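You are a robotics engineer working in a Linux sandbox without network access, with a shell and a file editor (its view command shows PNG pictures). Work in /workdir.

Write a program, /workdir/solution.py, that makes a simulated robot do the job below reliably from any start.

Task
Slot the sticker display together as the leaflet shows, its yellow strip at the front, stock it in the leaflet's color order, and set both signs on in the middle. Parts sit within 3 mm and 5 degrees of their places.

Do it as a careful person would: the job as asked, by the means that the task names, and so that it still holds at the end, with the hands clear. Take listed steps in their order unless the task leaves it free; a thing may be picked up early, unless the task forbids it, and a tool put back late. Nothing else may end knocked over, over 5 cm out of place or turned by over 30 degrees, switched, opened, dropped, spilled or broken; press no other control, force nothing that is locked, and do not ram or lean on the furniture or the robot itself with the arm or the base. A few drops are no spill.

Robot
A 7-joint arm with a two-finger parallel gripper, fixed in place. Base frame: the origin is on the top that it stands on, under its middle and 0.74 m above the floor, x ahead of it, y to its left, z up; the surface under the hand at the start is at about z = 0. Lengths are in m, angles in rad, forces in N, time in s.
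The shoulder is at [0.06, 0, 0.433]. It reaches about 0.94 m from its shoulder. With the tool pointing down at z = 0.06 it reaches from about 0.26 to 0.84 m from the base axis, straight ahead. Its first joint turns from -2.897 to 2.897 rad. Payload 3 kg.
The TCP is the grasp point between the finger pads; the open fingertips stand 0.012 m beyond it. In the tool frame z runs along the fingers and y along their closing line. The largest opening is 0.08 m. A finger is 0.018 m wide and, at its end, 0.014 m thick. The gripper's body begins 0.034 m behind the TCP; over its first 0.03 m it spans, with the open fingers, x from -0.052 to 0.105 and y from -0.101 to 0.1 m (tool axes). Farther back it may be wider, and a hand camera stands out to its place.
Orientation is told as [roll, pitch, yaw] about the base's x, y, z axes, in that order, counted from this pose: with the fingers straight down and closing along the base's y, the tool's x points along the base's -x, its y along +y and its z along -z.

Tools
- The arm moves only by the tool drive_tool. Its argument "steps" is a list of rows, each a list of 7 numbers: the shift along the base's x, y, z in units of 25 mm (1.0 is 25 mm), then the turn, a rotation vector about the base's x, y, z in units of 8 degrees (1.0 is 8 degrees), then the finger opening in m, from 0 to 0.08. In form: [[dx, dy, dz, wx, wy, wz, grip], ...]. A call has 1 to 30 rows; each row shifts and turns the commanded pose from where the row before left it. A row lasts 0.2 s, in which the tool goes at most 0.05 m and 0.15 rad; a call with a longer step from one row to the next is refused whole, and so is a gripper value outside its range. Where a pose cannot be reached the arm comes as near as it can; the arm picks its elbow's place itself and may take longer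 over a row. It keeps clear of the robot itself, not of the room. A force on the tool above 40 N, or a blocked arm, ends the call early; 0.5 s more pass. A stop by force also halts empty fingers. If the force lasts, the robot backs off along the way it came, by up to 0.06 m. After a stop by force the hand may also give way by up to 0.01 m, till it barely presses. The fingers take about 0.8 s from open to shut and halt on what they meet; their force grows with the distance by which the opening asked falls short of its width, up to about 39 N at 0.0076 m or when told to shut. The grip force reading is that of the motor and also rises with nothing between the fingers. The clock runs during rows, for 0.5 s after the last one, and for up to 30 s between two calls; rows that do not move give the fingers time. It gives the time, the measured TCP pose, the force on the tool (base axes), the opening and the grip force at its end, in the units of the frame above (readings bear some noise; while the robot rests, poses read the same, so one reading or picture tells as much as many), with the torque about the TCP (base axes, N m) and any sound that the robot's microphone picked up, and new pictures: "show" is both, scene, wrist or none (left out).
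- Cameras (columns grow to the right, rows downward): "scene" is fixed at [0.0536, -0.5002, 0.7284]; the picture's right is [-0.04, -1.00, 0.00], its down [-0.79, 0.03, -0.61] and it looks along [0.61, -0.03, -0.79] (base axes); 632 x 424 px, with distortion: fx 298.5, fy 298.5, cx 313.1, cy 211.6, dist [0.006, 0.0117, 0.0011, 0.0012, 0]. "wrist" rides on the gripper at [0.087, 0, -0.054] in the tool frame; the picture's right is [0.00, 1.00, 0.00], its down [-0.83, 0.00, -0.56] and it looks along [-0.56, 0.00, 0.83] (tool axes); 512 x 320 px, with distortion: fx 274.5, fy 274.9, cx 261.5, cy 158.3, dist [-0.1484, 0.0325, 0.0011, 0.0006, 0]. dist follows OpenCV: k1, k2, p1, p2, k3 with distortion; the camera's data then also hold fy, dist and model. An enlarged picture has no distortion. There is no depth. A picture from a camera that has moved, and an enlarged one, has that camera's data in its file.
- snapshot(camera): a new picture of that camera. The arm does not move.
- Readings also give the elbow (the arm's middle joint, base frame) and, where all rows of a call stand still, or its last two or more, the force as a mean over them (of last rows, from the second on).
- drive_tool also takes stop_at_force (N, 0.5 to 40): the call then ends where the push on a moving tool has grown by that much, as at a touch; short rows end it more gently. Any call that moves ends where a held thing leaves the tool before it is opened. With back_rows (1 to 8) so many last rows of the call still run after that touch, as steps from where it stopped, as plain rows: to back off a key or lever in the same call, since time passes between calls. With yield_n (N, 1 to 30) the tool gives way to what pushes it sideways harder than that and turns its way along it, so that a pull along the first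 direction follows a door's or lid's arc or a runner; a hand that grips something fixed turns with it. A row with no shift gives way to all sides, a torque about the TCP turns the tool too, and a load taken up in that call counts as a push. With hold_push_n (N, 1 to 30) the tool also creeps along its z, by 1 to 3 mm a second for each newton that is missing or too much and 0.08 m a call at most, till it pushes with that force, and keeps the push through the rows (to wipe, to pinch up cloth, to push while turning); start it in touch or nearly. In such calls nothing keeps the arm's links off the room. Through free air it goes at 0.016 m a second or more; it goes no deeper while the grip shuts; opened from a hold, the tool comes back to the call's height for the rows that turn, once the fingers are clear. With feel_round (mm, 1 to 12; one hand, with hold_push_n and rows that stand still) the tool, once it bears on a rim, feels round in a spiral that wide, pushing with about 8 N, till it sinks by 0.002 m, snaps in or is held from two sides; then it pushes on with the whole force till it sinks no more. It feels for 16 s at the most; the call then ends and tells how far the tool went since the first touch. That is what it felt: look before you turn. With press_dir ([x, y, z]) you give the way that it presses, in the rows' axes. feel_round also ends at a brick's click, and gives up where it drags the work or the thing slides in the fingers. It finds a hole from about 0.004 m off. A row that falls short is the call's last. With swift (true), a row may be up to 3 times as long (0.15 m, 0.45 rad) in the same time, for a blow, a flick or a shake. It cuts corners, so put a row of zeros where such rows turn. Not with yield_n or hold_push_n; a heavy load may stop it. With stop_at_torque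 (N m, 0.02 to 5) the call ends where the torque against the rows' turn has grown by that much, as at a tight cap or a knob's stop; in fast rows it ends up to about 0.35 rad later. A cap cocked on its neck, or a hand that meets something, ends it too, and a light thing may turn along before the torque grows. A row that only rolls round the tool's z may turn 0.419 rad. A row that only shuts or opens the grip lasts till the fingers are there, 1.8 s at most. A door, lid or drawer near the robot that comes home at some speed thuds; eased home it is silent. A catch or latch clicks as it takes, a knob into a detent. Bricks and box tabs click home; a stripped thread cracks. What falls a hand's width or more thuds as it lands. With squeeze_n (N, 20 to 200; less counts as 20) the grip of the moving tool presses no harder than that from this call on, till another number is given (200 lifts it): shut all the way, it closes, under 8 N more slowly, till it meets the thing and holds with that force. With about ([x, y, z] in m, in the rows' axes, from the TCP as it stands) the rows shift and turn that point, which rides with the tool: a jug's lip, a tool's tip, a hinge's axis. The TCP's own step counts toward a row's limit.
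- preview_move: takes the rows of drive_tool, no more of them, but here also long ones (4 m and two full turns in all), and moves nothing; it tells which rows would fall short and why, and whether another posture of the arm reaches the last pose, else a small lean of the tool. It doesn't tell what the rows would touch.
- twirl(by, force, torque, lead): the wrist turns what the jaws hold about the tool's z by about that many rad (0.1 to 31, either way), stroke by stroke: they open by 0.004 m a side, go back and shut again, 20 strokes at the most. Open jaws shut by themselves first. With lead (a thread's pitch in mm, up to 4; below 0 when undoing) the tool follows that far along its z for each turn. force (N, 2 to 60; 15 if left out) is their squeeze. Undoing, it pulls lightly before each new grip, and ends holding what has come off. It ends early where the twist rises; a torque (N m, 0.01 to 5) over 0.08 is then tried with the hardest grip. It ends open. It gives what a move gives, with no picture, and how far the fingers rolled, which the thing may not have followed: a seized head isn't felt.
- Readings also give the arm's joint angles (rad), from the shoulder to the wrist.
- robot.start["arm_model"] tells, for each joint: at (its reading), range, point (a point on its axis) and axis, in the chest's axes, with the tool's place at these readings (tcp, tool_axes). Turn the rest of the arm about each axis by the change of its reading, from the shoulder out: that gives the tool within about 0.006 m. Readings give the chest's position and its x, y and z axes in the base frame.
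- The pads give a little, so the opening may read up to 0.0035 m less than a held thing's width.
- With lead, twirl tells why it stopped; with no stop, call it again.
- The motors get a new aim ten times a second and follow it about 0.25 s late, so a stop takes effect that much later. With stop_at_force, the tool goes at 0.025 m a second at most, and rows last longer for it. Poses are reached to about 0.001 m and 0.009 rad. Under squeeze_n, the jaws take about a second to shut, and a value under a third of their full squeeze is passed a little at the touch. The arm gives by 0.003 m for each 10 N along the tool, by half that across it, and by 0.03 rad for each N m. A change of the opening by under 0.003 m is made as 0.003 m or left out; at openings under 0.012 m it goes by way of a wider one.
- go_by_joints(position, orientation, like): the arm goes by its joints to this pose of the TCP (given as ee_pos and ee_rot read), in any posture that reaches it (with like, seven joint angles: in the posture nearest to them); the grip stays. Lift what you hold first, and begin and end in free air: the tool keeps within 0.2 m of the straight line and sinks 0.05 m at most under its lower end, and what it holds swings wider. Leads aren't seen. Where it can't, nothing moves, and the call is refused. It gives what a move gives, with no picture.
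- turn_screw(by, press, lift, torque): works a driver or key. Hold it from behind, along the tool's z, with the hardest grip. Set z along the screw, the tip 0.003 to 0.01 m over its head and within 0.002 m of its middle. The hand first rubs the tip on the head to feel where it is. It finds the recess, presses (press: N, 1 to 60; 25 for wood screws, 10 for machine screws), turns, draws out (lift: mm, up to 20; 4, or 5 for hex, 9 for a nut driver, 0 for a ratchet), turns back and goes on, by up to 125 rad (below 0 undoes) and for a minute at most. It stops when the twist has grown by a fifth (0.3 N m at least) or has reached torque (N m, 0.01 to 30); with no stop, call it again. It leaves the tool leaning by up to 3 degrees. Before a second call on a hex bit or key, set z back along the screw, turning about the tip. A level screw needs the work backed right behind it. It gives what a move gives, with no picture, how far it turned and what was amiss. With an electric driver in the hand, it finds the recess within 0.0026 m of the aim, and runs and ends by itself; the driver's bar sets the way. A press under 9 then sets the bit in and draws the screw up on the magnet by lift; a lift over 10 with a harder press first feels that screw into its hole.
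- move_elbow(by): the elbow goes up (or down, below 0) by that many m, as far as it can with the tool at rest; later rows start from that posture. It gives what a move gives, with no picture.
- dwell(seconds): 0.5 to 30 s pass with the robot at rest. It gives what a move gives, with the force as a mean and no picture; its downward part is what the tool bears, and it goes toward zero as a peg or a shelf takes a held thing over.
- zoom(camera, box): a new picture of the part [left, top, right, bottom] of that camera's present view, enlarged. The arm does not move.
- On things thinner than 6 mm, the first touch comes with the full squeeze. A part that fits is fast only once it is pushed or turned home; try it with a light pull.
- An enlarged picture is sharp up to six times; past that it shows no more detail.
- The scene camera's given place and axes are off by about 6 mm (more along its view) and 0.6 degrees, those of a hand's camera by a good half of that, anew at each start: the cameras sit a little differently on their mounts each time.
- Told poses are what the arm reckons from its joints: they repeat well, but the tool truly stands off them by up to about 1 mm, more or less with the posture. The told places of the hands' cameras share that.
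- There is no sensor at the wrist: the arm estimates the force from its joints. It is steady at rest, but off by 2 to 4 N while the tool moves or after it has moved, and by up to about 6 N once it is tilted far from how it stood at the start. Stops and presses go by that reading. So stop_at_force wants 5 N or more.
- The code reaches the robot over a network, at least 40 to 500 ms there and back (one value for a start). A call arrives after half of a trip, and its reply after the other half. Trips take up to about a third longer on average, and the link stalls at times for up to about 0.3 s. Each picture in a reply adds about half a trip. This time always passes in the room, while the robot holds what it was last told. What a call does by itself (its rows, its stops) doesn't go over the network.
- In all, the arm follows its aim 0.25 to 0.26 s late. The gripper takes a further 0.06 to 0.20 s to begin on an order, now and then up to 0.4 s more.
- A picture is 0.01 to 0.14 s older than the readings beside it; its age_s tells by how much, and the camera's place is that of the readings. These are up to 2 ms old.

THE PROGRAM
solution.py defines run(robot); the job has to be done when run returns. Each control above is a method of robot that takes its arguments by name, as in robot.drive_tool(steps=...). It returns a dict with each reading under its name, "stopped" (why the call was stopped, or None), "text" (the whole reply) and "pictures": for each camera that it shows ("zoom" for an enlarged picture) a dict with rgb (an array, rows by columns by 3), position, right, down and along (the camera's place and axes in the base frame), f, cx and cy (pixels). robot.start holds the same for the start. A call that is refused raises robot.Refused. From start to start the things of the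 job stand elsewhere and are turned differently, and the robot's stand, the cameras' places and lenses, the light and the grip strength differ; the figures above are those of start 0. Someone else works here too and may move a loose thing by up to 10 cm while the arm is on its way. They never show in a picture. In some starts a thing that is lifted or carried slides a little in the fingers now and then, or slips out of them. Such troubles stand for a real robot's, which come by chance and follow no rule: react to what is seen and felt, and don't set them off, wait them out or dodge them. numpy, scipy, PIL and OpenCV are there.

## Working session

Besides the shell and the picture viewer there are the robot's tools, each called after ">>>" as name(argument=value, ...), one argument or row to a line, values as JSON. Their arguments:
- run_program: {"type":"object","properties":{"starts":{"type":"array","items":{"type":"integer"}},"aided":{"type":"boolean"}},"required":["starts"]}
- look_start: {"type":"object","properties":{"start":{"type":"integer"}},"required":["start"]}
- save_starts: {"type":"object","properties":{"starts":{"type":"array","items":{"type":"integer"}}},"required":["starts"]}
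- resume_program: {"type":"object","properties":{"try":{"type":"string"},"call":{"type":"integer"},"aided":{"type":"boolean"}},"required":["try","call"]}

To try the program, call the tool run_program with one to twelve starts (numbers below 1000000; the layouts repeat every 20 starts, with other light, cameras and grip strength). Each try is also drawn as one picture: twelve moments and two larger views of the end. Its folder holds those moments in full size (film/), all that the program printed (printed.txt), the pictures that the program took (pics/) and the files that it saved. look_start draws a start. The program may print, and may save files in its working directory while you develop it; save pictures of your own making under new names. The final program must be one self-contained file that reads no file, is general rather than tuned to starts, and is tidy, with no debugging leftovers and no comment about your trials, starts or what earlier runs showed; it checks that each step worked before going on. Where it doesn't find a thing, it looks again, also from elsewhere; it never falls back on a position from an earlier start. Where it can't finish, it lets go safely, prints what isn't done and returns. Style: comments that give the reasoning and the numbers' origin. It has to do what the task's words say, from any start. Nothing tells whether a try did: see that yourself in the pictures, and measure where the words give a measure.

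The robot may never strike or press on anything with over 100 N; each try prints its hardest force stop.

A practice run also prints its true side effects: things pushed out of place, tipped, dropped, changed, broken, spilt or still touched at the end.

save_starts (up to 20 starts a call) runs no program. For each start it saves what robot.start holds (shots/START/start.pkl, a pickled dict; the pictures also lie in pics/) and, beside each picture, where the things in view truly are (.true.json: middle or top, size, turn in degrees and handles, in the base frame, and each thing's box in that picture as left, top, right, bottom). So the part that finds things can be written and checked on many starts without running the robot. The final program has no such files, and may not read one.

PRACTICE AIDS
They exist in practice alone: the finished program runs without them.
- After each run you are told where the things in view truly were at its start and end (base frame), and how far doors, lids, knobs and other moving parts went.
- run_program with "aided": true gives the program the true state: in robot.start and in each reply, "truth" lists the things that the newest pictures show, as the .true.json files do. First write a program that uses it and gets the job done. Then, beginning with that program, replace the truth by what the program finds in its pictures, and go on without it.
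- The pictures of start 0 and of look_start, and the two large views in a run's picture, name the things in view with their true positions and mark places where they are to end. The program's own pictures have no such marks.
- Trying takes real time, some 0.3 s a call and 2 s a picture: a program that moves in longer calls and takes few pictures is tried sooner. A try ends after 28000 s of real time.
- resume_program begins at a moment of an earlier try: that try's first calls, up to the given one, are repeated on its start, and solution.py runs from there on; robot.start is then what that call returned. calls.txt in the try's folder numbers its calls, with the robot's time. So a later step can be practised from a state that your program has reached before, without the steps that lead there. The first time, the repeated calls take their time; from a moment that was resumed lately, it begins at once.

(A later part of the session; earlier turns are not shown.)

View /workdir/v/a.png

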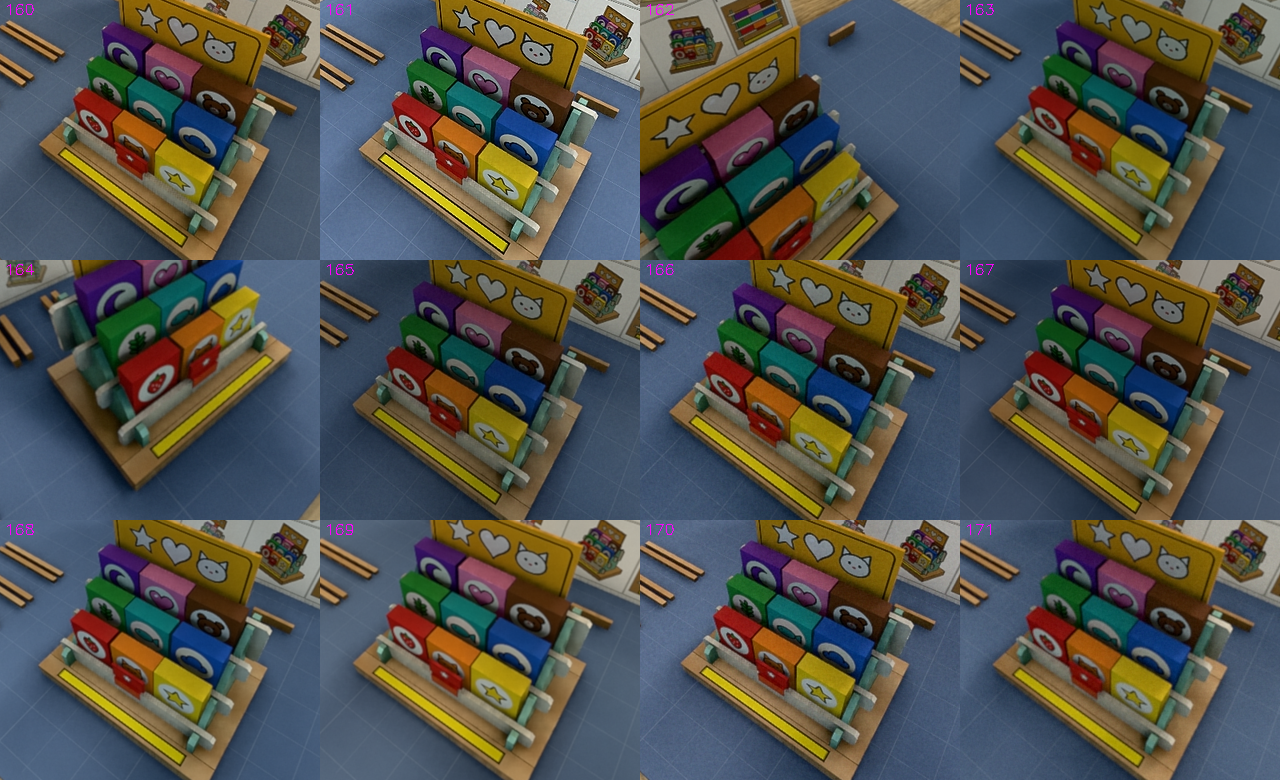

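View /workdir/runs/037_start170/film.png

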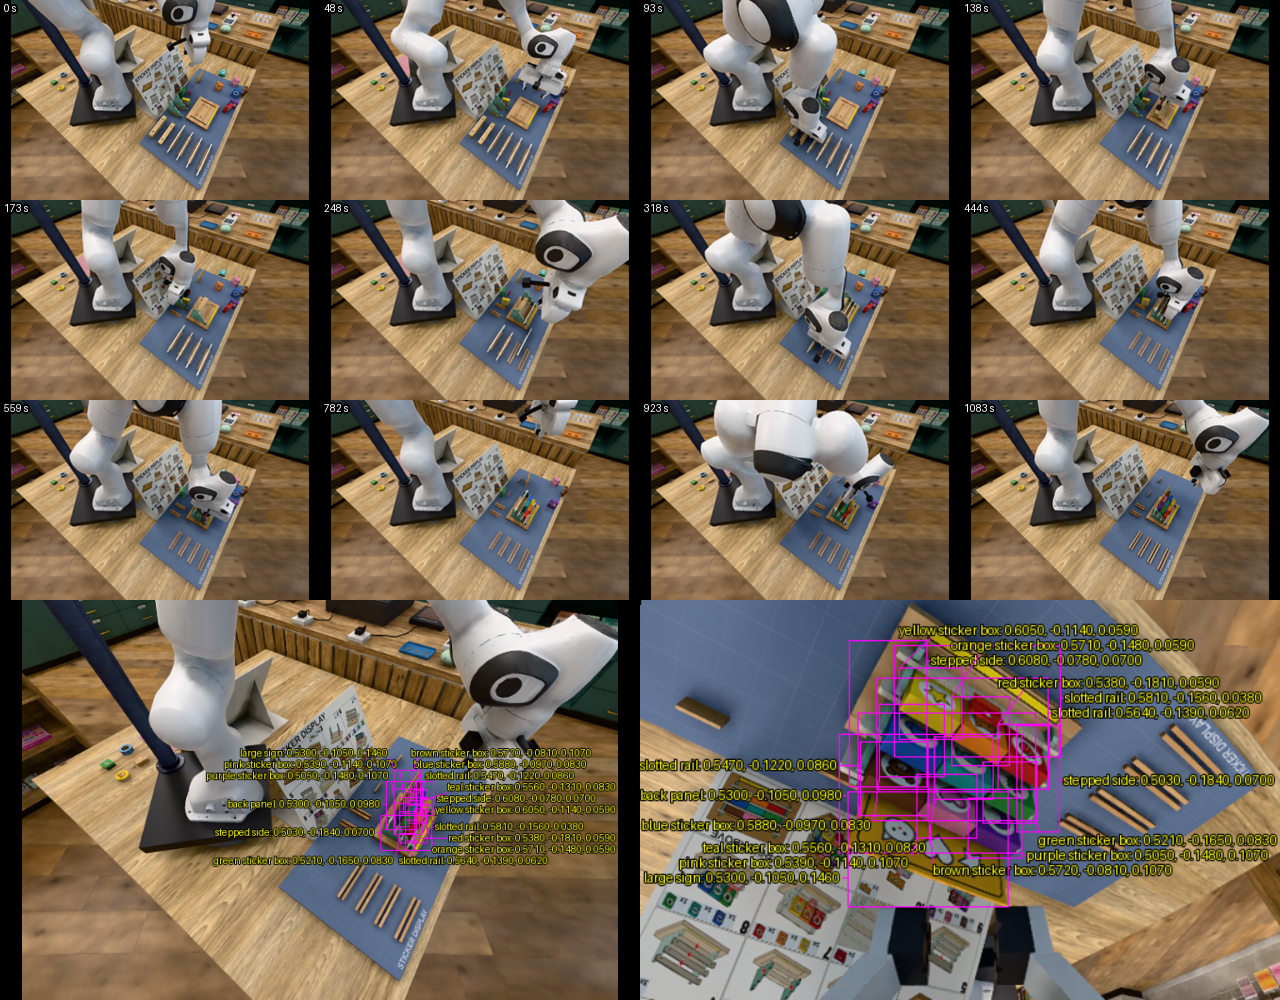

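```bash
cd /workdir; head -5 runs/037_start170/calls.txt | cut -c1-250; wc -l runs/037_start170/calls.txt; awk '{print $0}' runs/037_start170/calls.txt | cut -c1-140 | sed -n '270,380p' | awk '{printf "%s\n", $0}' | head -120; ls runs/037_start170/pics | wc -l
```

```text
1 1.6 s zoom
2 3.9 s drive_tool
3 4.3 s zoom
4 12.2 s drive_tool
5 13.7 s drive_tool
439 runs/037_start170/calls.txt
270 651.1 s zoom
271 659.3 s drive_tool
272 662.4 s drive_tool
273 662.8 s zoom
274 667.3 s drive_tool
275 669.2 s drive_tool
276 671.2 s drive_tool
277 678.4 s drive_tool
278 678.8 s zoom
279 684.4 s drive_tool
280 684.8 s zoom
281 686.9 s drive_tool
282 688.4 s drive_tool
283 690.1 s drive_tool
284 690.6 s zoom
285 699.1 s drive_tool
286 703.5 s drive_tool
287 703.9 s zoom
288 708.3 s drive_tool
289 709.6 s drive_tool
290 711.3 s drive_tool
291 718.2 s drive_tool
292 718.6 s zoom
293 721.1 s drive_tool
294 721.5 s zoom
295 723.5 s drive_tool
296 725.2 s drive_tool
297 727.0 s drive_tool
298 727.4 s zoom
299 732.6 s drive_tool
300 733.0 s zoom
301 740.6 s drive_tool
302 742.6 s drive_tool
303 744.2 s drive_tool
304 744.6 s zoom
305 752.2 s drive_tool
306 752.6 s zoom
307 757.8 s drive_tool
308 758.2 s zoom
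309 760.4 s drive_tool
310 762.3 s drive_tool
311 764.3 s drive_tool
312 764.7 s zoom
313 768.8 s drive_tool
314 770.1 s drive_tool
315 772.6 s drive_tool
316 775.8 s drive_tool
317 776.2 s zoom
318 778.8 s drive_tool
319 781.6 s go_by_joints
320 784.2 s drive_tool
321 784.7 s zoom
322 791.9 s drive_tool
323 794.2 s drive_tool
324 794.6 s zoom
325 802.5 s drive_tool
326 809.4 s drive_tool
327 810.6 s drive_tool
328 811.0 s zoom
329 822.0 s drive_tool
330 822.5 s zoom
331 827.6 s drive_tool
332 827.9 s zoom
333 830.3 s drive_tool
334 832.2 s drive_tool
335 833.9 s drive_tool
336 834.2 s zoom
337 838.9 s drive_tool
338 839.3 s zoom
339 844.2 s drive_tool
340 845.5 s drive_tool
341 848.1 s drive_tool
342 854.0 s drive_tool
343 854.5 s zoom
344 857.2 s drive_tool
345 857.5 s zoom
346 859.9 s drive_tool
347 861.7 s drive_tool
348 863.4 s drive_tool
349 863.9 s zoom
350 868.2 s drive_tool
351 868.7 s zoom
352 876.4 s drive_tool
353 877.7 s drive_tool
354 879.6 s drive_tool
355 879.9 s zoom
356 884.7 s drive_tool
357 885.1 s zoom
358 887.8 s drive_tool
359 888.1 s zoom
360 890.4 s drive_tool
361 892.3 s drive_tool
362 894.0 s drive_tool
363 894.4 s zoom
364 902.6 s drive_tool
365 905.9 s drive_tool
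366 906.3 s zoom
367 912.5 s drive_tool
368 915.2 s drive_tool
369 918.0 s drive_tool
370 923.4 s drive_tool
371 924.7 s drive_tool
372 927.2 s drive_tool
373 927.6 s zoom
374 935.1 s drive_tool
375 936.9 s drive_tool
376 940.1 s go_by_joints
377 944.0 s drive_tool
378 944.4 s zoom
379 950.8 s drive_tool
380 951.2 s zoom
288
```

```bash
cd /workdir && cat src/40_arm.py
```

```text
# ----------------------------------------------------------------------------
# The arm
# ----------------------------------------------------------------------------

DOWN = np.diag([-1.0, 1.0, -1.0])     # the tool's axes where ee_rot reads zero
ROW_SHIFT, ROW_TURN = 0.025, 8 * DEG  # the units of a row of drive_tool
TIP = 0.012                           # the fingertips stand this far beyond the TCP
OPEN = 0.08


class Trouble(Exception):
    """A step did not work; the message says what was seen or felt."""


@functools.lru_cache
def hand_blocks(gap):
    """The hand as blocks (low and high corner, tool frame), measured in side views of it."""
    inner = gap / 2 / MM
    finger = [((-9, inner, -6), (9, inner + 14.5, 12)),         # pad and tip
              ((-10, inner + 6, -11), (10, inner + 18.5, -6)),  # the slant above it
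              ((-10, inner + 8, -16), (10, inner + 22.5, -11)),
              ((-11, inner + 8, -34), (11, inner + 26.5, -16))]
    blocks = finger + [((x0, -y1, z0), (x1, -y0, z1)) for (x0, y0, z0), (x1, y1, z1) in finger]
    blocks += [((-24, -102, -60), (24, 102, -34)),              # body
               ((-33, -104, -130), (33, 104, -60)),
               ((-53, -45, -93), (-26, 45, -55)),               # housing behind it
               ((69, -14, -91), (106, 14, -54)),                # camera
               ((30, -7, -106), (80, 7, -70)),                  # its stalk
               ((-60, -60, -280), (60, 60, -105))]              # wrist
    return np.array(blocks, float) * MM


def distances_to_wrist(points, tool):
    """The forearm ends in a knob of 0.055 m radius, 0.207 m behind the TCP and 0.122 m off the tool's axis.
    Which way it stands off depends on the elbow, which the arm places itself, so all ways count."""
    offsets = points - tool[:3, 3] + 0.207 * tool[:3, 2]
    along = offsets @ tool[:3, 2]
    aside = np.sqrt(np.maximum((offsets ** 2).sum(1) - along ** 2, 0.122 ** 2))
    return np.hypot(aside - 0.122, along) - 0.055


def lowest(tools, blocks):
    """The height of each block's lowest corner, for one tool pose or many."""
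    up = tools[..., None, 2, :3]
    return tools[..., None, 2, 3] + np.minimum(up * blocks[:, 0], up * blocks[:, 1]).sum(-1)


@functools.cache
def fingers_shape(gap):
    """The fingers (gap in mm) and the body as the hand camera sees them: they hide things, and the
    rim of each black pad is a landmark on the tool."""
    shape = Shape("white", 1000.0)
    for low, high in hand_blocks(gap * MM)[:9] / MM:
        shape.solid(corners_of(low - [1, 0.4, 0], high + [0, 0.4, 0]))
    shape.edge_step = 0.2
    for out in (EY, -EY):
        corner = 9 * EX + (gap / 2 + 9.4) * out + 9.4 * EZ
        shape.edge(corner - EZ, corner - 14 * EZ, EX, EX, bright=out)
        shape.edge(corner - out, corner - 9 * out, EX, EX, bright=EZ)
    return shape


def lean_of(T):
    return np.arccos(np.clip(-T[..., 2, 2], -1, 1))


def yaw_of(T):
    """What is left of a tool pose without its lean: a turn about the vertical."""
    return np.arctan2(-T[..., 1, 0] - T[..., 0, 1], T[..., 1, 1] - T[..., 0, 0])


def tool_pose(position, lean=(0, 0, 0), yaw=0.0):
    return frame(position, Rotation.from_rotvec(lean).as_matrix() @ turn(EZ, yaw)[:3, :3] @ DOWN)


class Kinematics:
    """The chain that robot.start describes. It only sorts out poses that the arm can't take."""

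    def __init__(self, start):
        model, chest = start["arm_model"], np.array(start["chest position"])
        self.at = np.array(model["at"])
        self.low, self.high = np.array(model["range"]).T
        self.middle = (self.low + self.high) / 2
        self.points = np.array(model["point"]) + chest
        self.axes = unit(model["axis"])
        self.tool = frame(model["tcp"] + chest, Rotation.from_matrix(np.transpose(model["tool_axes"])).as_matrix())
        self.shoulder = self.points[1]
        wrist = apply(inverse(self.tool), self.points[5])
        self.wrist_back, self.wrist_aside = -wrist[2], np.linalg.norm(wrist[:2])
        folded = self.at + (np.arange(7) == 3) * (self.high[3] - 0.1 - self.at[3])
        self.nearest = np.linalg.norm(self.forward(folded[None])[1][0, 5] - self.shoulder)

    def forward(self, joints):
        """Tool poses, and each joint's point and axis, for rows of joint angles."""
        R, t = np.tile(np.eye(3), (len(joints), 1, 1)), np.zeros((len(joints), 3))
        points, axes = [], []
        for i, (point, axis) in enumerate(zip(self.points, self.axes)):
            points.append(R @ point + t)
            axes.append(R @ axis)
            R = R @ Rotation.from_rotvec(np.outer(joints[:, i] - self.at[i], axis)).as_matrix()
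            t = points[-1] - R @ point
        tools = np.tile(np.eye(4), (len(joints), 1, 1))
        tools[:, :3, :3], tools[:, :3, 3] = R @ self.tool[:3, :3], R @ self.tool[:3, 3] + t
        return tools, np.stack(points, 1), np.stack(axes, 1)

    def wrist_turn(self, T):
        """The last joint's angle for this pose, roughly; it has no wrap inside its range."""
        angle = np.arctan2(T[..., 1, 3] - self.shoulder[1], T[..., 0, 3] - self.shoulder[0]) - yaw_of(T)
        return self.middle[6] + (angle - self.middle[6] + np.pi) % (2 * np.pi) - np.pi

    def solve(self, poses, spare=0.06):
        """Joint angles with the elbow up, and whether each pose is reached, spare rad off the stops."""
        poses = np.array(poses)
        joints = np.array([[heading(T[:3, 3] - self.shoulder), 0.5, 0, 1.9, 0, 0.7, self.wrist_turn(T)]
                           for T in poses])
        low, high = self.low + spare, self.high - spare
        low[3] = 0.5    # the arm is straight at 0.47: beyond that the elbow would snap through
        for k in range(40):
            tools, points, axes = self.forward(joints)
            spin = Rotation.from_matrix(poses[:, :3, :3] @ tools[:, :3, :3].transpose(0, 2, 1)).as_rotvec()
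            error = np.c_[poses[:, :3, 3] - tools[:, :3, 3], 0.2 * spin]
            reached = np.linalg.norm(error, axis=1) < 0.001
            if reached.all():
                break
            J = np.concatenate([np.cross(axes, tools[:, None, :3, 3] - points), 0.2 * axes], 2)
            ease = np.where((joints <= low) | (joints >= high), 0.2, 1.0) * [1, 1, 0.3, 1, 0.6, 1, 1]
            J = J * ease[:, :, None]
            damped = J.transpose(0, 2, 1) @ J + (2e-3 if k < 8 else 5e-5) * np.eye(6)
            step = ease * (J @ np.linalg.solve(damped, error[:, :, None]))[:, :, 0]
            step *= np.minimum(1, 0.4 / np.maximum(abs(step).max(1, keepdims=True), 1e-9))
            joints = np.clip(joints + step, low, high)
        return joints, reached

    def eased(self, T, most=45 * DEG):
        """Near its own base the arm can't fold enough for an upright hand: this leans it outward as far as needed."""
        out = unit((T[:3, 3] - self.shoulder) * [1, 1, 0])
        for lean in np.arange(0, np.clip(most, 0.01, 45 * DEG), 1.5 * DEG):
            axes = turn(np.cross(EZ, out), lean)[:3, :3] @ T[:3, :3]
            along = axes[:, 2]
            wrist = T[:3, 3] - self.wrist_back * along - self.wrist_aside * unit(out - (out @ along) * along)
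            if np.linalg.norm(wrist - self.shoulder) > self.nearest:
                break
        return frame(T[:3, 3], axes)

    def swing(self, A, B, step=0.03):
        """Poses on the way from A to B, turning the way that keeps the last joint in its range."""
        ends = [np.r_[T[:3, 3], unit(np.cross(-EZ, T[:3, 2])) * lean_of(T), self.wrist_turn(T)] for T in (A, B)]
        change = ends[1] - ends[0]
        count = 1 + int(max(np.linalg.norm(change[:3]), 0.25 * np.linalg.norm(change[3:])) / step)
        return [tool_pose(e[:3], e[3:6], heading(e[:3] - self.shoulder) - e[6])
                for e in np.linspace(*ends, count + 1)[1:]]


class Arm:
    """Moves in the base frame, on top of drive_tool's relative rows."""

    def __init__(self, robot):
        self.robot = robot
        self.chain = Kinematics(robot.start)
        self.grip = OPEN
        self.offset = np.zeros(3)     # from the readings to where the pictures put the hand
        self.read(robot.start)
        # Rows add to the commanded pose, which no reading tells. The hand stands up to 0.5 mm off it, anew
        # after each move, so rows reckoned from the readings would add that error to the next one.
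        self.aim = self.told

    def read(self, reading):
        self.reading = reading
        self.told = frame(reading["ee_pos"], Rotation.from_euler("xyz", reading["ee_rot"]).as_matrix() @ DOWN)
        self.pose = shift(*self.offset) @ self.told

    @property
    def gap(self):
        return self.reading["finger_gap"]

    @property
    def commanded(self):
        return shift(*self.offset) @ self.aim

    def drive(self, ends, **options):
        """One call, with a row for each of these poses (as the readings would tell them)."""
        legs = list(itertools.pairwise([self.aim, *ends]))
        rows = [[*(B - A)[:3, 3] / ROW_SHIFT, *untwist(B @ inverse(A))[3:] / ROW_TURN, self.grip] for A, B in legs]
        self.read(self.robot.drive_tool(steps=np.array(rows).tolist(), **options))
        stopped = self.reading["stopped"]
        if not stopped:
            self.aim = ends[-1]
        elif "row's line" in stopped:
            spots = [between(A, B, share) for A, B in legs for share in np.linspace(0, 1, 6)]
            self.aim = min(spots, key=lambda T: np.linalg.norm((T - self.told)[:3, 3]))
        else:
            self.aim = self.told
        return stopped

    def follow(self, path, pace=0.045, spin=0.14, **options):
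        """Goes through these poses at so many m and rad a row, at most. Returns why it stopped, or None."""
        ends, feeling = [self.aim], "stop_at_force" in options
        path = shift(*-self.offset) @ np.array(path)
        for T, following in itertools.zip_longest(path, path[1:]):
            last = ends[-1]
            need = (np.array(apart(last, T)) / [pace, spin]).max()
            # In free air, a corner gets a row's end but a gentle bend needn't.
            if feeling or following is None or need > 0.5 or (
                    need > 0.02 and unit((T - last)[:3, 3]) @ unit((following - T)[:3, 3]) < 0.95):
                ends += [between(last, T, share) for share in np.linspace(0, 1, 2 + int(need))[1:]]
        for first in range(1, len(ends), 30):
            if self.drive(ends[first:first + 30], **options):
                return self.reading["stopped"]
        if not feeling:     # the readings slowly correct the aim; twice their scatter off, they overrule it
            off = (np.array(apart(self.aim, self.told)) / [0.0008, 0.007]).max()
            self.aim = between(self.aim, self.told, max(0.2, 1 - 1 / max(off, 1)))
        return None

    def set_grip(self, opening, **options):
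        self.grip = float(np.clip(opening, 0, OPEN))
        self.drive([self.aim], **options)

    def unwind(self):
        """Takes the plainest posture for the present pose: the elbow straight over the line to the hand."""
        with contextlib.suppress(self.robot.Refused):
            self.read(self.robot.go_by_joints(position=self.reading["ee_pos"], orientation=self.reading["ee_rot"],
                                              like=[0, 0, 0, 2.0, 0, 0.8, 0]))
            self.aim = self.told
```

```bash
cd /workdir && ls runs/037_start170/film; ls runs/037_start170/pics | tail -70 | tr '\n' ' '; sed -n '380,439p' runs/037_start170/calls.txt | tr '\n' ';'; grep -n go_by runs/037_start170/calls.txt; cat dev/hooks.py
```

```text
00_0s.png
01_48s.png
02_93s.png
03_138s.png
04_173s.png
05_248s.png
06_318s.png
07_444s.png
08_559s.png
09_782s.png
10_923s.png
11_1083s.png
376_zoom.json 376_zoom.png 379_zoom.json 379_zoom.png 383_zoom.json 383_zoom.png 385_zoom.json 385_zoom.png 390_zoom.json 390_zoom.png 392_zoom.json 392_zoom.png 396_zoom.json 396_zoom.png 398_zoom.json 398_zoom.png 403_zoom.json 403_zoom.png 405_zoom.json 405_zoom.png 407_zoom.json 407_zoom.png 411_zoom.json 411_zoom.png 414_zoom.json 414_zoom.png 422_zoom.json 422_zoom.png 427_zoom.json 427_zoom.png 429_zoom.json 429_zoom.png 431_zoom.json 431_zoom.png 435_zoom.json 435_zoom.png 437_zoom.json 437_zoom.png 443_zoom.json 443_zoom.png 445_zoom.json 445_zoom.png 449_zoom.json 449_zoom.png 451_zoom.json 451_zoom.png 455_zoom.json 455_zoom.png 457_zoom.json 457_zoom.png 459_zoom.json 459_zoom.png 463_zoom.json 463_zoom.png 466_zoom.json 466_zoom.png 470_zoom.json 470_zoom.png 472_zoom.json 472_zoom.png 474_zoom.json 474_zoom.png 479_zoom.json 479_zoom.png 483_zoom.json 483_zoom.png 485_zoom.json 485_zoom.png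 487_zoom.json 487_zoom.png 380 951.2 s zoom;381 955.2 s drive_tool;382 955.6 s zoom;383 957.7 s drive_tool;384 959.7 s drive_tool;385 961.4 s drive_tool;386 961.8 s zoom;387 965.9 s drive_tool;388 966.3 s zoom;389 971.1 s drive_tool;390 972.5 s drive_tool;391 975.0 s drive_tool;392 980.6 s drive_tool;393 981.0 s zoom;394 983.5 s drive_tool;395 984.0 s zoom;396 986.3 s drive_tool;397 988.4 s drive_tool;398 990.0 s drive_tool;399 990.4 s zoom;400 994.9 s drive_tool;401 995.2 s zoom;402 1002.9 s drive_tool;403 1004.7 s drive_tool;404 1006.9 s drive_tool;405 1007.3 s zoom;406 1013.1 s drive_tool;407 1013.6 s zoom;408 1016.1 s drive_tool;409 1016.5 s zoom;410 1018.8 s drive_tool;411 1021.2 s drive_tool;412 1022.9 s drive_tool;413 1023.4 s zoom;414 1028.9 s drive_tool;415 1029.3 s zoom;416 1037.1 s drive_tool;417 1038.4 s drive_tool;418 1040.7 s drive_tool;419 1041.1 s zoom;420 1044.8 s drive_tool;421 1045.2 s zoom;422 1047.1 s drive_tool;423 1047.5 s zoom;424 1049.6 s drive_tool;425 1051.6 s drive_tool;426 1053.2 s drive_tool;427 1058.2 s drive_tool;428 1058.6 s zoom;429 1063.9 s drive_tool;430 1065.7 s drive_tool;431 1067.8 s drive_tool;432 1068.1 s zoom;433 1071.7 s drive_tool;434 1072.1 s zoom;435 1076.3 s drive_tool;436 1076.7 s zoom;437 1080.5 s drive_tool;438 1081.6 s drive_tool;439 1082.8 s drive_tool;22:22 55.6 s go_by_joints
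319:319 781.6 s go_by_joints
376:376 940.1 s go_by_joints

# ---- dev hooks (not part of the final program)
import time as _time, pickle as _pickle, traceback as _tb, os as _os, json as _json
_CFG = _json.load(open('/workdir/dev/cfg.json'))
_CFG.update(_CFG.get('per', {}).get(_os.getcwd().split('start')[-1], {}))
_LOG = open("log.txt", "w"); _JOINTS = open("joints.txt", "w")
_S = dict(n=0, truth=[], job=None, t0=_time.time(), k=0, sim=0)
class _Stop(BaseException): pass
def log(*a):
    print(f"[{_S['n']:3d} {_S['sim']:4.0f}s]", *a, file=_LOG, flush=True)
def _f(v, k=1000, d=1):
    return "(" + " ".join(f"{x*k:.{d}f}" for x in np.ravel(v)) + ")"
def _six(T):
    s = untwist(T); return _f(s[:3]) + _f(s[3:], 1 / DEG)
class _Robot:
    def __init__(self, r, start): self.r = r; self.start = start; self.Refused = r.Refused
    def __getattr__(self, name):
        fn = getattr(self.r, name)
        def call(**kw):
            if _time.time() - _S['t0'] > _CFG['real']: raise _Stop('watchdog')
            if _S['n'] - _S.get('n0', 0) >= _CFG.get('calls', 1e9): raise _Stop('calls')
            out = fn(**kw); _S['n'] += 1; _S['sim'] = out.get('time_s', _S['sim'])
            if out.get('truth'): _S['truth'] = out['truth']
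            if name == 'drive_tool':
                _S['text'] = out['text']
                if out['stopped'] and 'stop_at_force' not in kw or out['stopped'] and 'force' not in str(out['stopped']) and 'touch' not in str(out['stopped']): log('STOPPED', out['stopped'], '|', out['text'][:300].replace('\n', ' '))
            for line in out.get('text', '').split('\n'):
                if 'sound' in line.lower() or 'heard' in line.lower(): log('SOUND', line)
                if 'leant' in line or 'struck' in line or 'outside' in line: log('LEANT', line, out.get('joint angles'))
            if 'joint angles' in out: print(_S['n'], *out['joint angles'], file=_JOINTS, flush=True)
            return out
        return call
def _wrap(cls, name, after=None, before=None):
    fn = getattr(cls, name)
    def w(self, *a, **k):
        ctx = before(self, *a, **k) if before else None
        try: out = fn(self, *a, **k)
        except Trouble as e:
            if not getattr(e, 'logged', 0):
                log('TROUBLE in', name, ':', e); e.logged = 1
                if 'short' in str(e): log('   goal', _f(a[0][-1][:3, 3]) if name == 'move' else '', 'text', _S['text'].replace('\n', ' ')[:900])
            raise
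        if after: after(self, ctx, out, *a, **k)
        return out
    setattr(cls, name, w)
def _state(self):
    return dict(gap=self.arm.gap, error=self.camera.error, gain=self.camera.gain, hand=self.arm.pose, reading={k: v for k, v in self.arm.reading.items() if k in ('ee_pos', 'ee_rot', 'finger_gap', 'time_s', 'joint angles')},
                things={t.name: t.pose for t in self.backdrop() + [self.mat] if t.name != 'holder'}, holders=[(t.shape.size[0], t.pose) for t in self.holders], owners={p.name: p.holder.pose for p in self.parts if p.holder in self.holders}, may_lie=[p.name for p in self.parts if p.may_lie], held_by=self.held_by and tuple(self.held_by), placed=[p.name for p in self.parts if p.placed],
                held=self.held and self.held.name, bare=self.bare.votes.astype(np.float16), grasp=self.grasp, truth=_S['truth'], mount=self.mount, offset=self.arm.offset, held_gap=self.held_gap, taken_from=self.taken_from,
                sequence=[p.name for p in self.sequence], doubt=[p.name for p in self.parts if p.in_doubt], mishaps=self.mishaps, aim=self.arm.aim, last_seen={p.name: p.last_seen for p in self.parts}, grip=self.arm.grip, ceiling=self.unseen)
def _restore(job, d):
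    job.by = {t.name: t for t in job.parts + [job.base, job.leaflet, job.mat, job.table, job.pedestal]}
    for name, pose in d['things'].items(): job.by[name].pose = pose
    job.holders = []
    if job.mat.pose is not None: job.level = job.mat.pose[2, 3]
    owners = d.get('owners') or {p.name: P for p, (l, P) in zip(sorted([p for p in job.parts if p.holder], key=lambda part: -len(part.shape.specks) * part.shape.speck_area), d['holders'])}
    for n, P in owners.items(): job.by[n].holder.pose = P; job.holders.append(job.by[n].holder)
    for n in d.get('may_lie', []): job.by[n].may_lie = True
    job.held_by = d.get('held_by') and Grasp(*d['held_by'])
    for name in d['placed']: job.by[name].placed = True
    job.held = job.by[d['held']] if d['held'] else None; job.grasp = d['grasp']; job.held_gap = d.get('held_gap', d['gap']); job.taken_from = d.get('taken_from')
    job.camera.error, job.camera.gain, job.unseen = d['error'], d['gain'], d.get('ceiling', 0.135)
    job.mount, job.arm.offset, job.arm.grip = d.get('mount', job.mount), d.get('offset', np.zeros(3)), d.get('grip', OPEN)
    job.bare.votes = d['bare'].astype(float)
    if 'sequence' in d: job.sequence = [job.by[n] for n in d['sequence']]
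    for i, p in enumerate(job.sequence[9:-1]): assign(p, i // 3, 2 - i % 3)
    for n in d.get('doubt', []): job.by[n].in_doubt = True
    job.mishaps = list(d.get('mishaps', []))
    for n, v in d.get('last_seen', {}).items(): job.by[n].last_seen = v
def _dump(self, view, name):
    _pickle.dump(dict(_state(self), rgb=view.rgb.astype(np.uint8), told=view.told, f=view.f, centre=view.centre), open(f"{name}{_S['n']:03d}.pkl", "wb"))
_wrap(Bench, 'snap', lambda self, ctx, view, *a, **k: _dump(self, view, 'view'))
def _true(self, part):
    key = {'side': 'side', 'rail': 'rail', 'box': part.name.split()[0]}.get(part.name.split()[1], part.name.split()[0])
    L = _S['truth'] if isinstance(_S['truth'], list) else _S['truth'].get('things', [])
    L = [t for t in L if key in t['name'] and 'centre' in t]
    if not L or part.pose is None: return ''
    t = min(L, key=lambda t: np.linalg.norm(t['centre'] - part.middle))
    return ' TRUE-est ' + _f(self.base.pose[:3, :3].T @ (t['centre'] - part.middle), d=0) + ' tilt %s/%.0f' % (t.get('tilt'), np.arccos(np.clip(part.pose[2, 2], -1, 1)) / DEG) + ' yaw %.0f' % ((t['yaw'] - heading(part.pose[:3, 0]) / DEG + 45) % 90 - 45)
def _track(self, before, out, part, view, *a):
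    if out is False or (out and (apart(before, part.pose)[0] > 0.003 or apart(before, part.pose)[1] > 0.05)):
        log('  track', part.name, out, 'merit %.2f' % _S.get('merit', 0), _six(inverse(before) @ part.pose), _true(self, part))
_wrap(Job, 'track', _track, lambda self, part, view, *a: part.pose)
_refine = refine
def refine(*a):
    _S['merit'] = _refine(*a); return _S['merit']
_fit = fit
def fit(*a, **k):
    out = _fit(*a, **k); _S['share'] = out[0]; return out
_wrap(Bench, 'seek', lambda self, c, out, part, *a, **k: _S.get('started') and log('  seek', part.name, out, out and _f(part.middle), _true(self, part)))
def _sd(self, before, out, view=None):
    d = apart(before, self.base.pose)
    if not out or _S['share'] < 0.8 or d[0] > 0.0007 or d[1] > 0.004: log('  display', out, 'share %.2f' % _S['share'], _six(inverse(before) @ self.base.pose))
_wrap(Job, 'sight_display', _sd, lambda self, view=None: self.base.pose)
def _sh(self, before, out, view):
    log('  held merit %.2f' % out, _six(inverse(before) @ self.grasp), 'gap %.1f' % (self.arm.gap * 1000), _true(self, self.held))
    if _CFG.get('scene') and self.held:
        v = View(self.robot.start['pictures']['scene'], Camera()); u = v.project(self.held.middle)
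        u = np.clip(u, (66, 44), (566, 380)); box = [int(x) for x in np.r_[u - (66, 44), u + (66, 44)]]
        _dump(self, View(self.robot.zoom(camera='scene', box=box)['pictures']['zoom'], Camera()), 'scene')
_wrap(Job, 'sight_held', _sh, lambda self, view: self.grasp)
def _lower(self, c, out, goal, *a):
    T = inverse(self.base.pose); r = self.arm.reading
    log('  lower h=%.1f' % (out * 1000), 'off', _f((T[:3, :3] @ (self.held.pose[:3, 3] - goal[:3, 3]))[:2]), 'F', _f(T[:3, :3] @ r['contact_force'], 1, 0), '' if r['stopped'] else 'free', 'LIMIT' if 'limit' in str(r['stopped']) else '')
_wrap(Job, 'lower', _lower)
def _take(self, c, out, part, grasp):
    log('  took', part.name, _f(grasp.tool[:3, 3], d=0), 'w %.0f open %.0f gap %.1f lean %.0f roll %.0f price %.2f' % (grasp.width * 1000, _S['carry'].opening * 1000, self.arm.gap * 1000, lean_of(self.arm.pose) / DEG, grasp.roll / DEG, _S['carry'].price), 'r %.2f' % np.linalg.norm(self.arm.pose[:2, 3]), c)
def _pre(self, part):
    _S['started'] = 1; log(part.name.upper(), 'real %.0f cpu %.0f j3 %.1f' % (_time.time() - _S['t0'], _time.process_time(), self.arm.reading['joint angles'][2]))
    _pickle.dump(_state(self), open(f"state{_S['n']:03d}.pkl", "wb"))
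    if _CFG.get('until', '-') in part.name: raise _Stop('until')
_wrap(Job, 'take', _take, lambda self, part, plan: _true(self, part))
_wrap(Job, 'advance', None, _pre)
_wrap(Job, 'approach', lambda self, c, out, w: (_S.update(carry=out), out is None and log('  already in place')))
_wrap(Job, 'set_down', lambda self, c, out, goal, *a: log('  parked at', _f(apply(inverse(self.base.pose), goal[:3, 3]), d=0), 'up', goal[2, :3].round(1)))
_wrap(Bench, 'lose', None, lambda self, part: log('  LOST', part.name))
_wrap(Arm, 'unwind', lambda self, c, out: log('  unwound', c, self.reading['joint angles']), lambda self: self.reading['joint angles'])
def _insp(self, c, out, part, views):
    m = frame(part.shape.middle); d = apart(self.nearest_place(part) @ m, part.pose @ m)
    log('  inspect', part.name, 'ok' if out else 'BAD', len(views), 'merit %.2f %.1f mm %.1f deg' % (_S['merit'], d[0] * 1000, d[1] / DEG), _f(apply(inverse(self.base.pose), part.pose[:3, 3]) - np.array(part.place) * MM), _true(self, part))
_wrap(Job, 'inspect', _insp)
def _refit(self, before, out, part, view):
    if part is _S.get('taking'):
        log('  last look %.2f' % out, _six(inverse(before) @ part.pose), _true(self, part))
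_wrap(Job, 'refit', _refit, lambda self, part, view: part.pose)
_wrap(Job, 'close_in', lambda *a: _S.update(taking=None), lambda self, part, plan: _S.update(taking=part))
_mbv = merit_by_view
def merit_by_view(*a):
    out = _mbv(*a); _S.setdefault('finds', []).append(round(float(out), 2)); return out
_wrap(Bench, 'judge', lambda self, c, out, part, *a: log('  STUDIED', part.name, out, _S['finds'], out and ('at ' + _f(apply(inverse(self.base.pose), part.middle), d=0) + ' up %s' % part.pose[2, :3].round(2)), _true(self, part)), lambda self, *a: _S.update(finds=[], merit=0))
_wrap(Job, 'recover', None, lambda self: (_S.update(taking=None), log('  RECOVER', self.held and self.held.name)))
_wrap(Job, 'review', None, lambda self: log('REVIEW'))
_wrap(Job, 'plan', lambda self, c, out, part, *a, **k: (_time.process_time() - c > 2 or not out) and log('  plan', part.name, 'cpu %.1f' % (_time.process_time() - c), out and out.part.name), lambda *a, **k: _time.process_time())
for _n in ('insert', 'hover', 'travel', 'move', 'find', 'make_sure_of'): _wrap(Job, _n)
# drops on purpose: cfg "drops": {part name or "box": share of the carry}
_travel = Job.travel
def _dropping(self, goal):
    want = _CFG.get('drops', {}); key = self.held and next((k for k in want if k in self.held.name and _S.setdefault('dropped', []).count(k) < want[k] and self.held.name not in _S['dropped']), None)
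    if key:
        _S['dropped'] += list({key, self.held.name}); path = self.route(goal); rng = np.random.default_rng(_S['n'])
        k = int(len(path) * rng.uniform(*_CFG.get('where', (0.15, 0.7)))); self.arm.follow(path[:k + 1], pace=0.03); g = self.arm.grip
        self.arm.grip = self.arm.gap + 0.004; self.arm.follow(path[k + 1:k + 3] or path[-1:], pace=0.03); self.arm.set_grip(g)
        log('  DROPPED ON PURPOSE', self.held.name, 'from %.0f mm' % ((self.underside(self.arm.pose) - self.level) * 1000)); self.check_hold()
    _travel(self, goal)
Job.travel = _dropping
_see_to = Job.see_to
Job.see_to = lambda self, part: None if _CFG.get('skip', '-') in part.name else _see_to(self, part)
_run = run
def run(robot):
    start = robot.start
    if 'arm_model' not in start or start['time_s'] > 1:
        def _when(folder, n): return float([l for l in open(f'{folder}/calls.txt') if l.split()[0] == str(n)][0].split()[1])
        folder, n = min(_CFG['resume'], key=lambda r: abs(_when(*r) - start['time_s'])); _S['n'] = n; _S['n0'] = n
        log('RESUMED', folder, n, start.get('time_s'), start.get('joint angles'))
        start = _pickle.load(open(f'{folder}/start.pkl', 'rb'))
        f = f'{folder}/state{n:03d}.pkl'
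        d = _pickle.load(open(f if _os.path.exists(f) else f'{folder}/view{n:03d}.pkl', 'rb'))
        def prepare(job):
            _S['started'] = 1; _restore(job, d); job.arm.read(robot.start if 'ee_pos' in robot.start else dict(start, **d['reading'])); job.arm.aim = job.arm.told
            if _CFG.get('exp'): exec(open(_CFG['exp']).read(), dict(globals(), job=job)); raise _Stop('exp')
        Job.prepare = prepare
    _pickle.dump(start, open('start.pkl', 'wb')); log('CFG', _os.getcwd(), _CFG.get('drops'))
    try: _run(_Robot(robot, start))
    except _Stop as e: log('STOP', e)
    except Exception: log(_tb.format_exc()); raise
    log('END real %.0f' % (_time.time() - _S['t0']))
```

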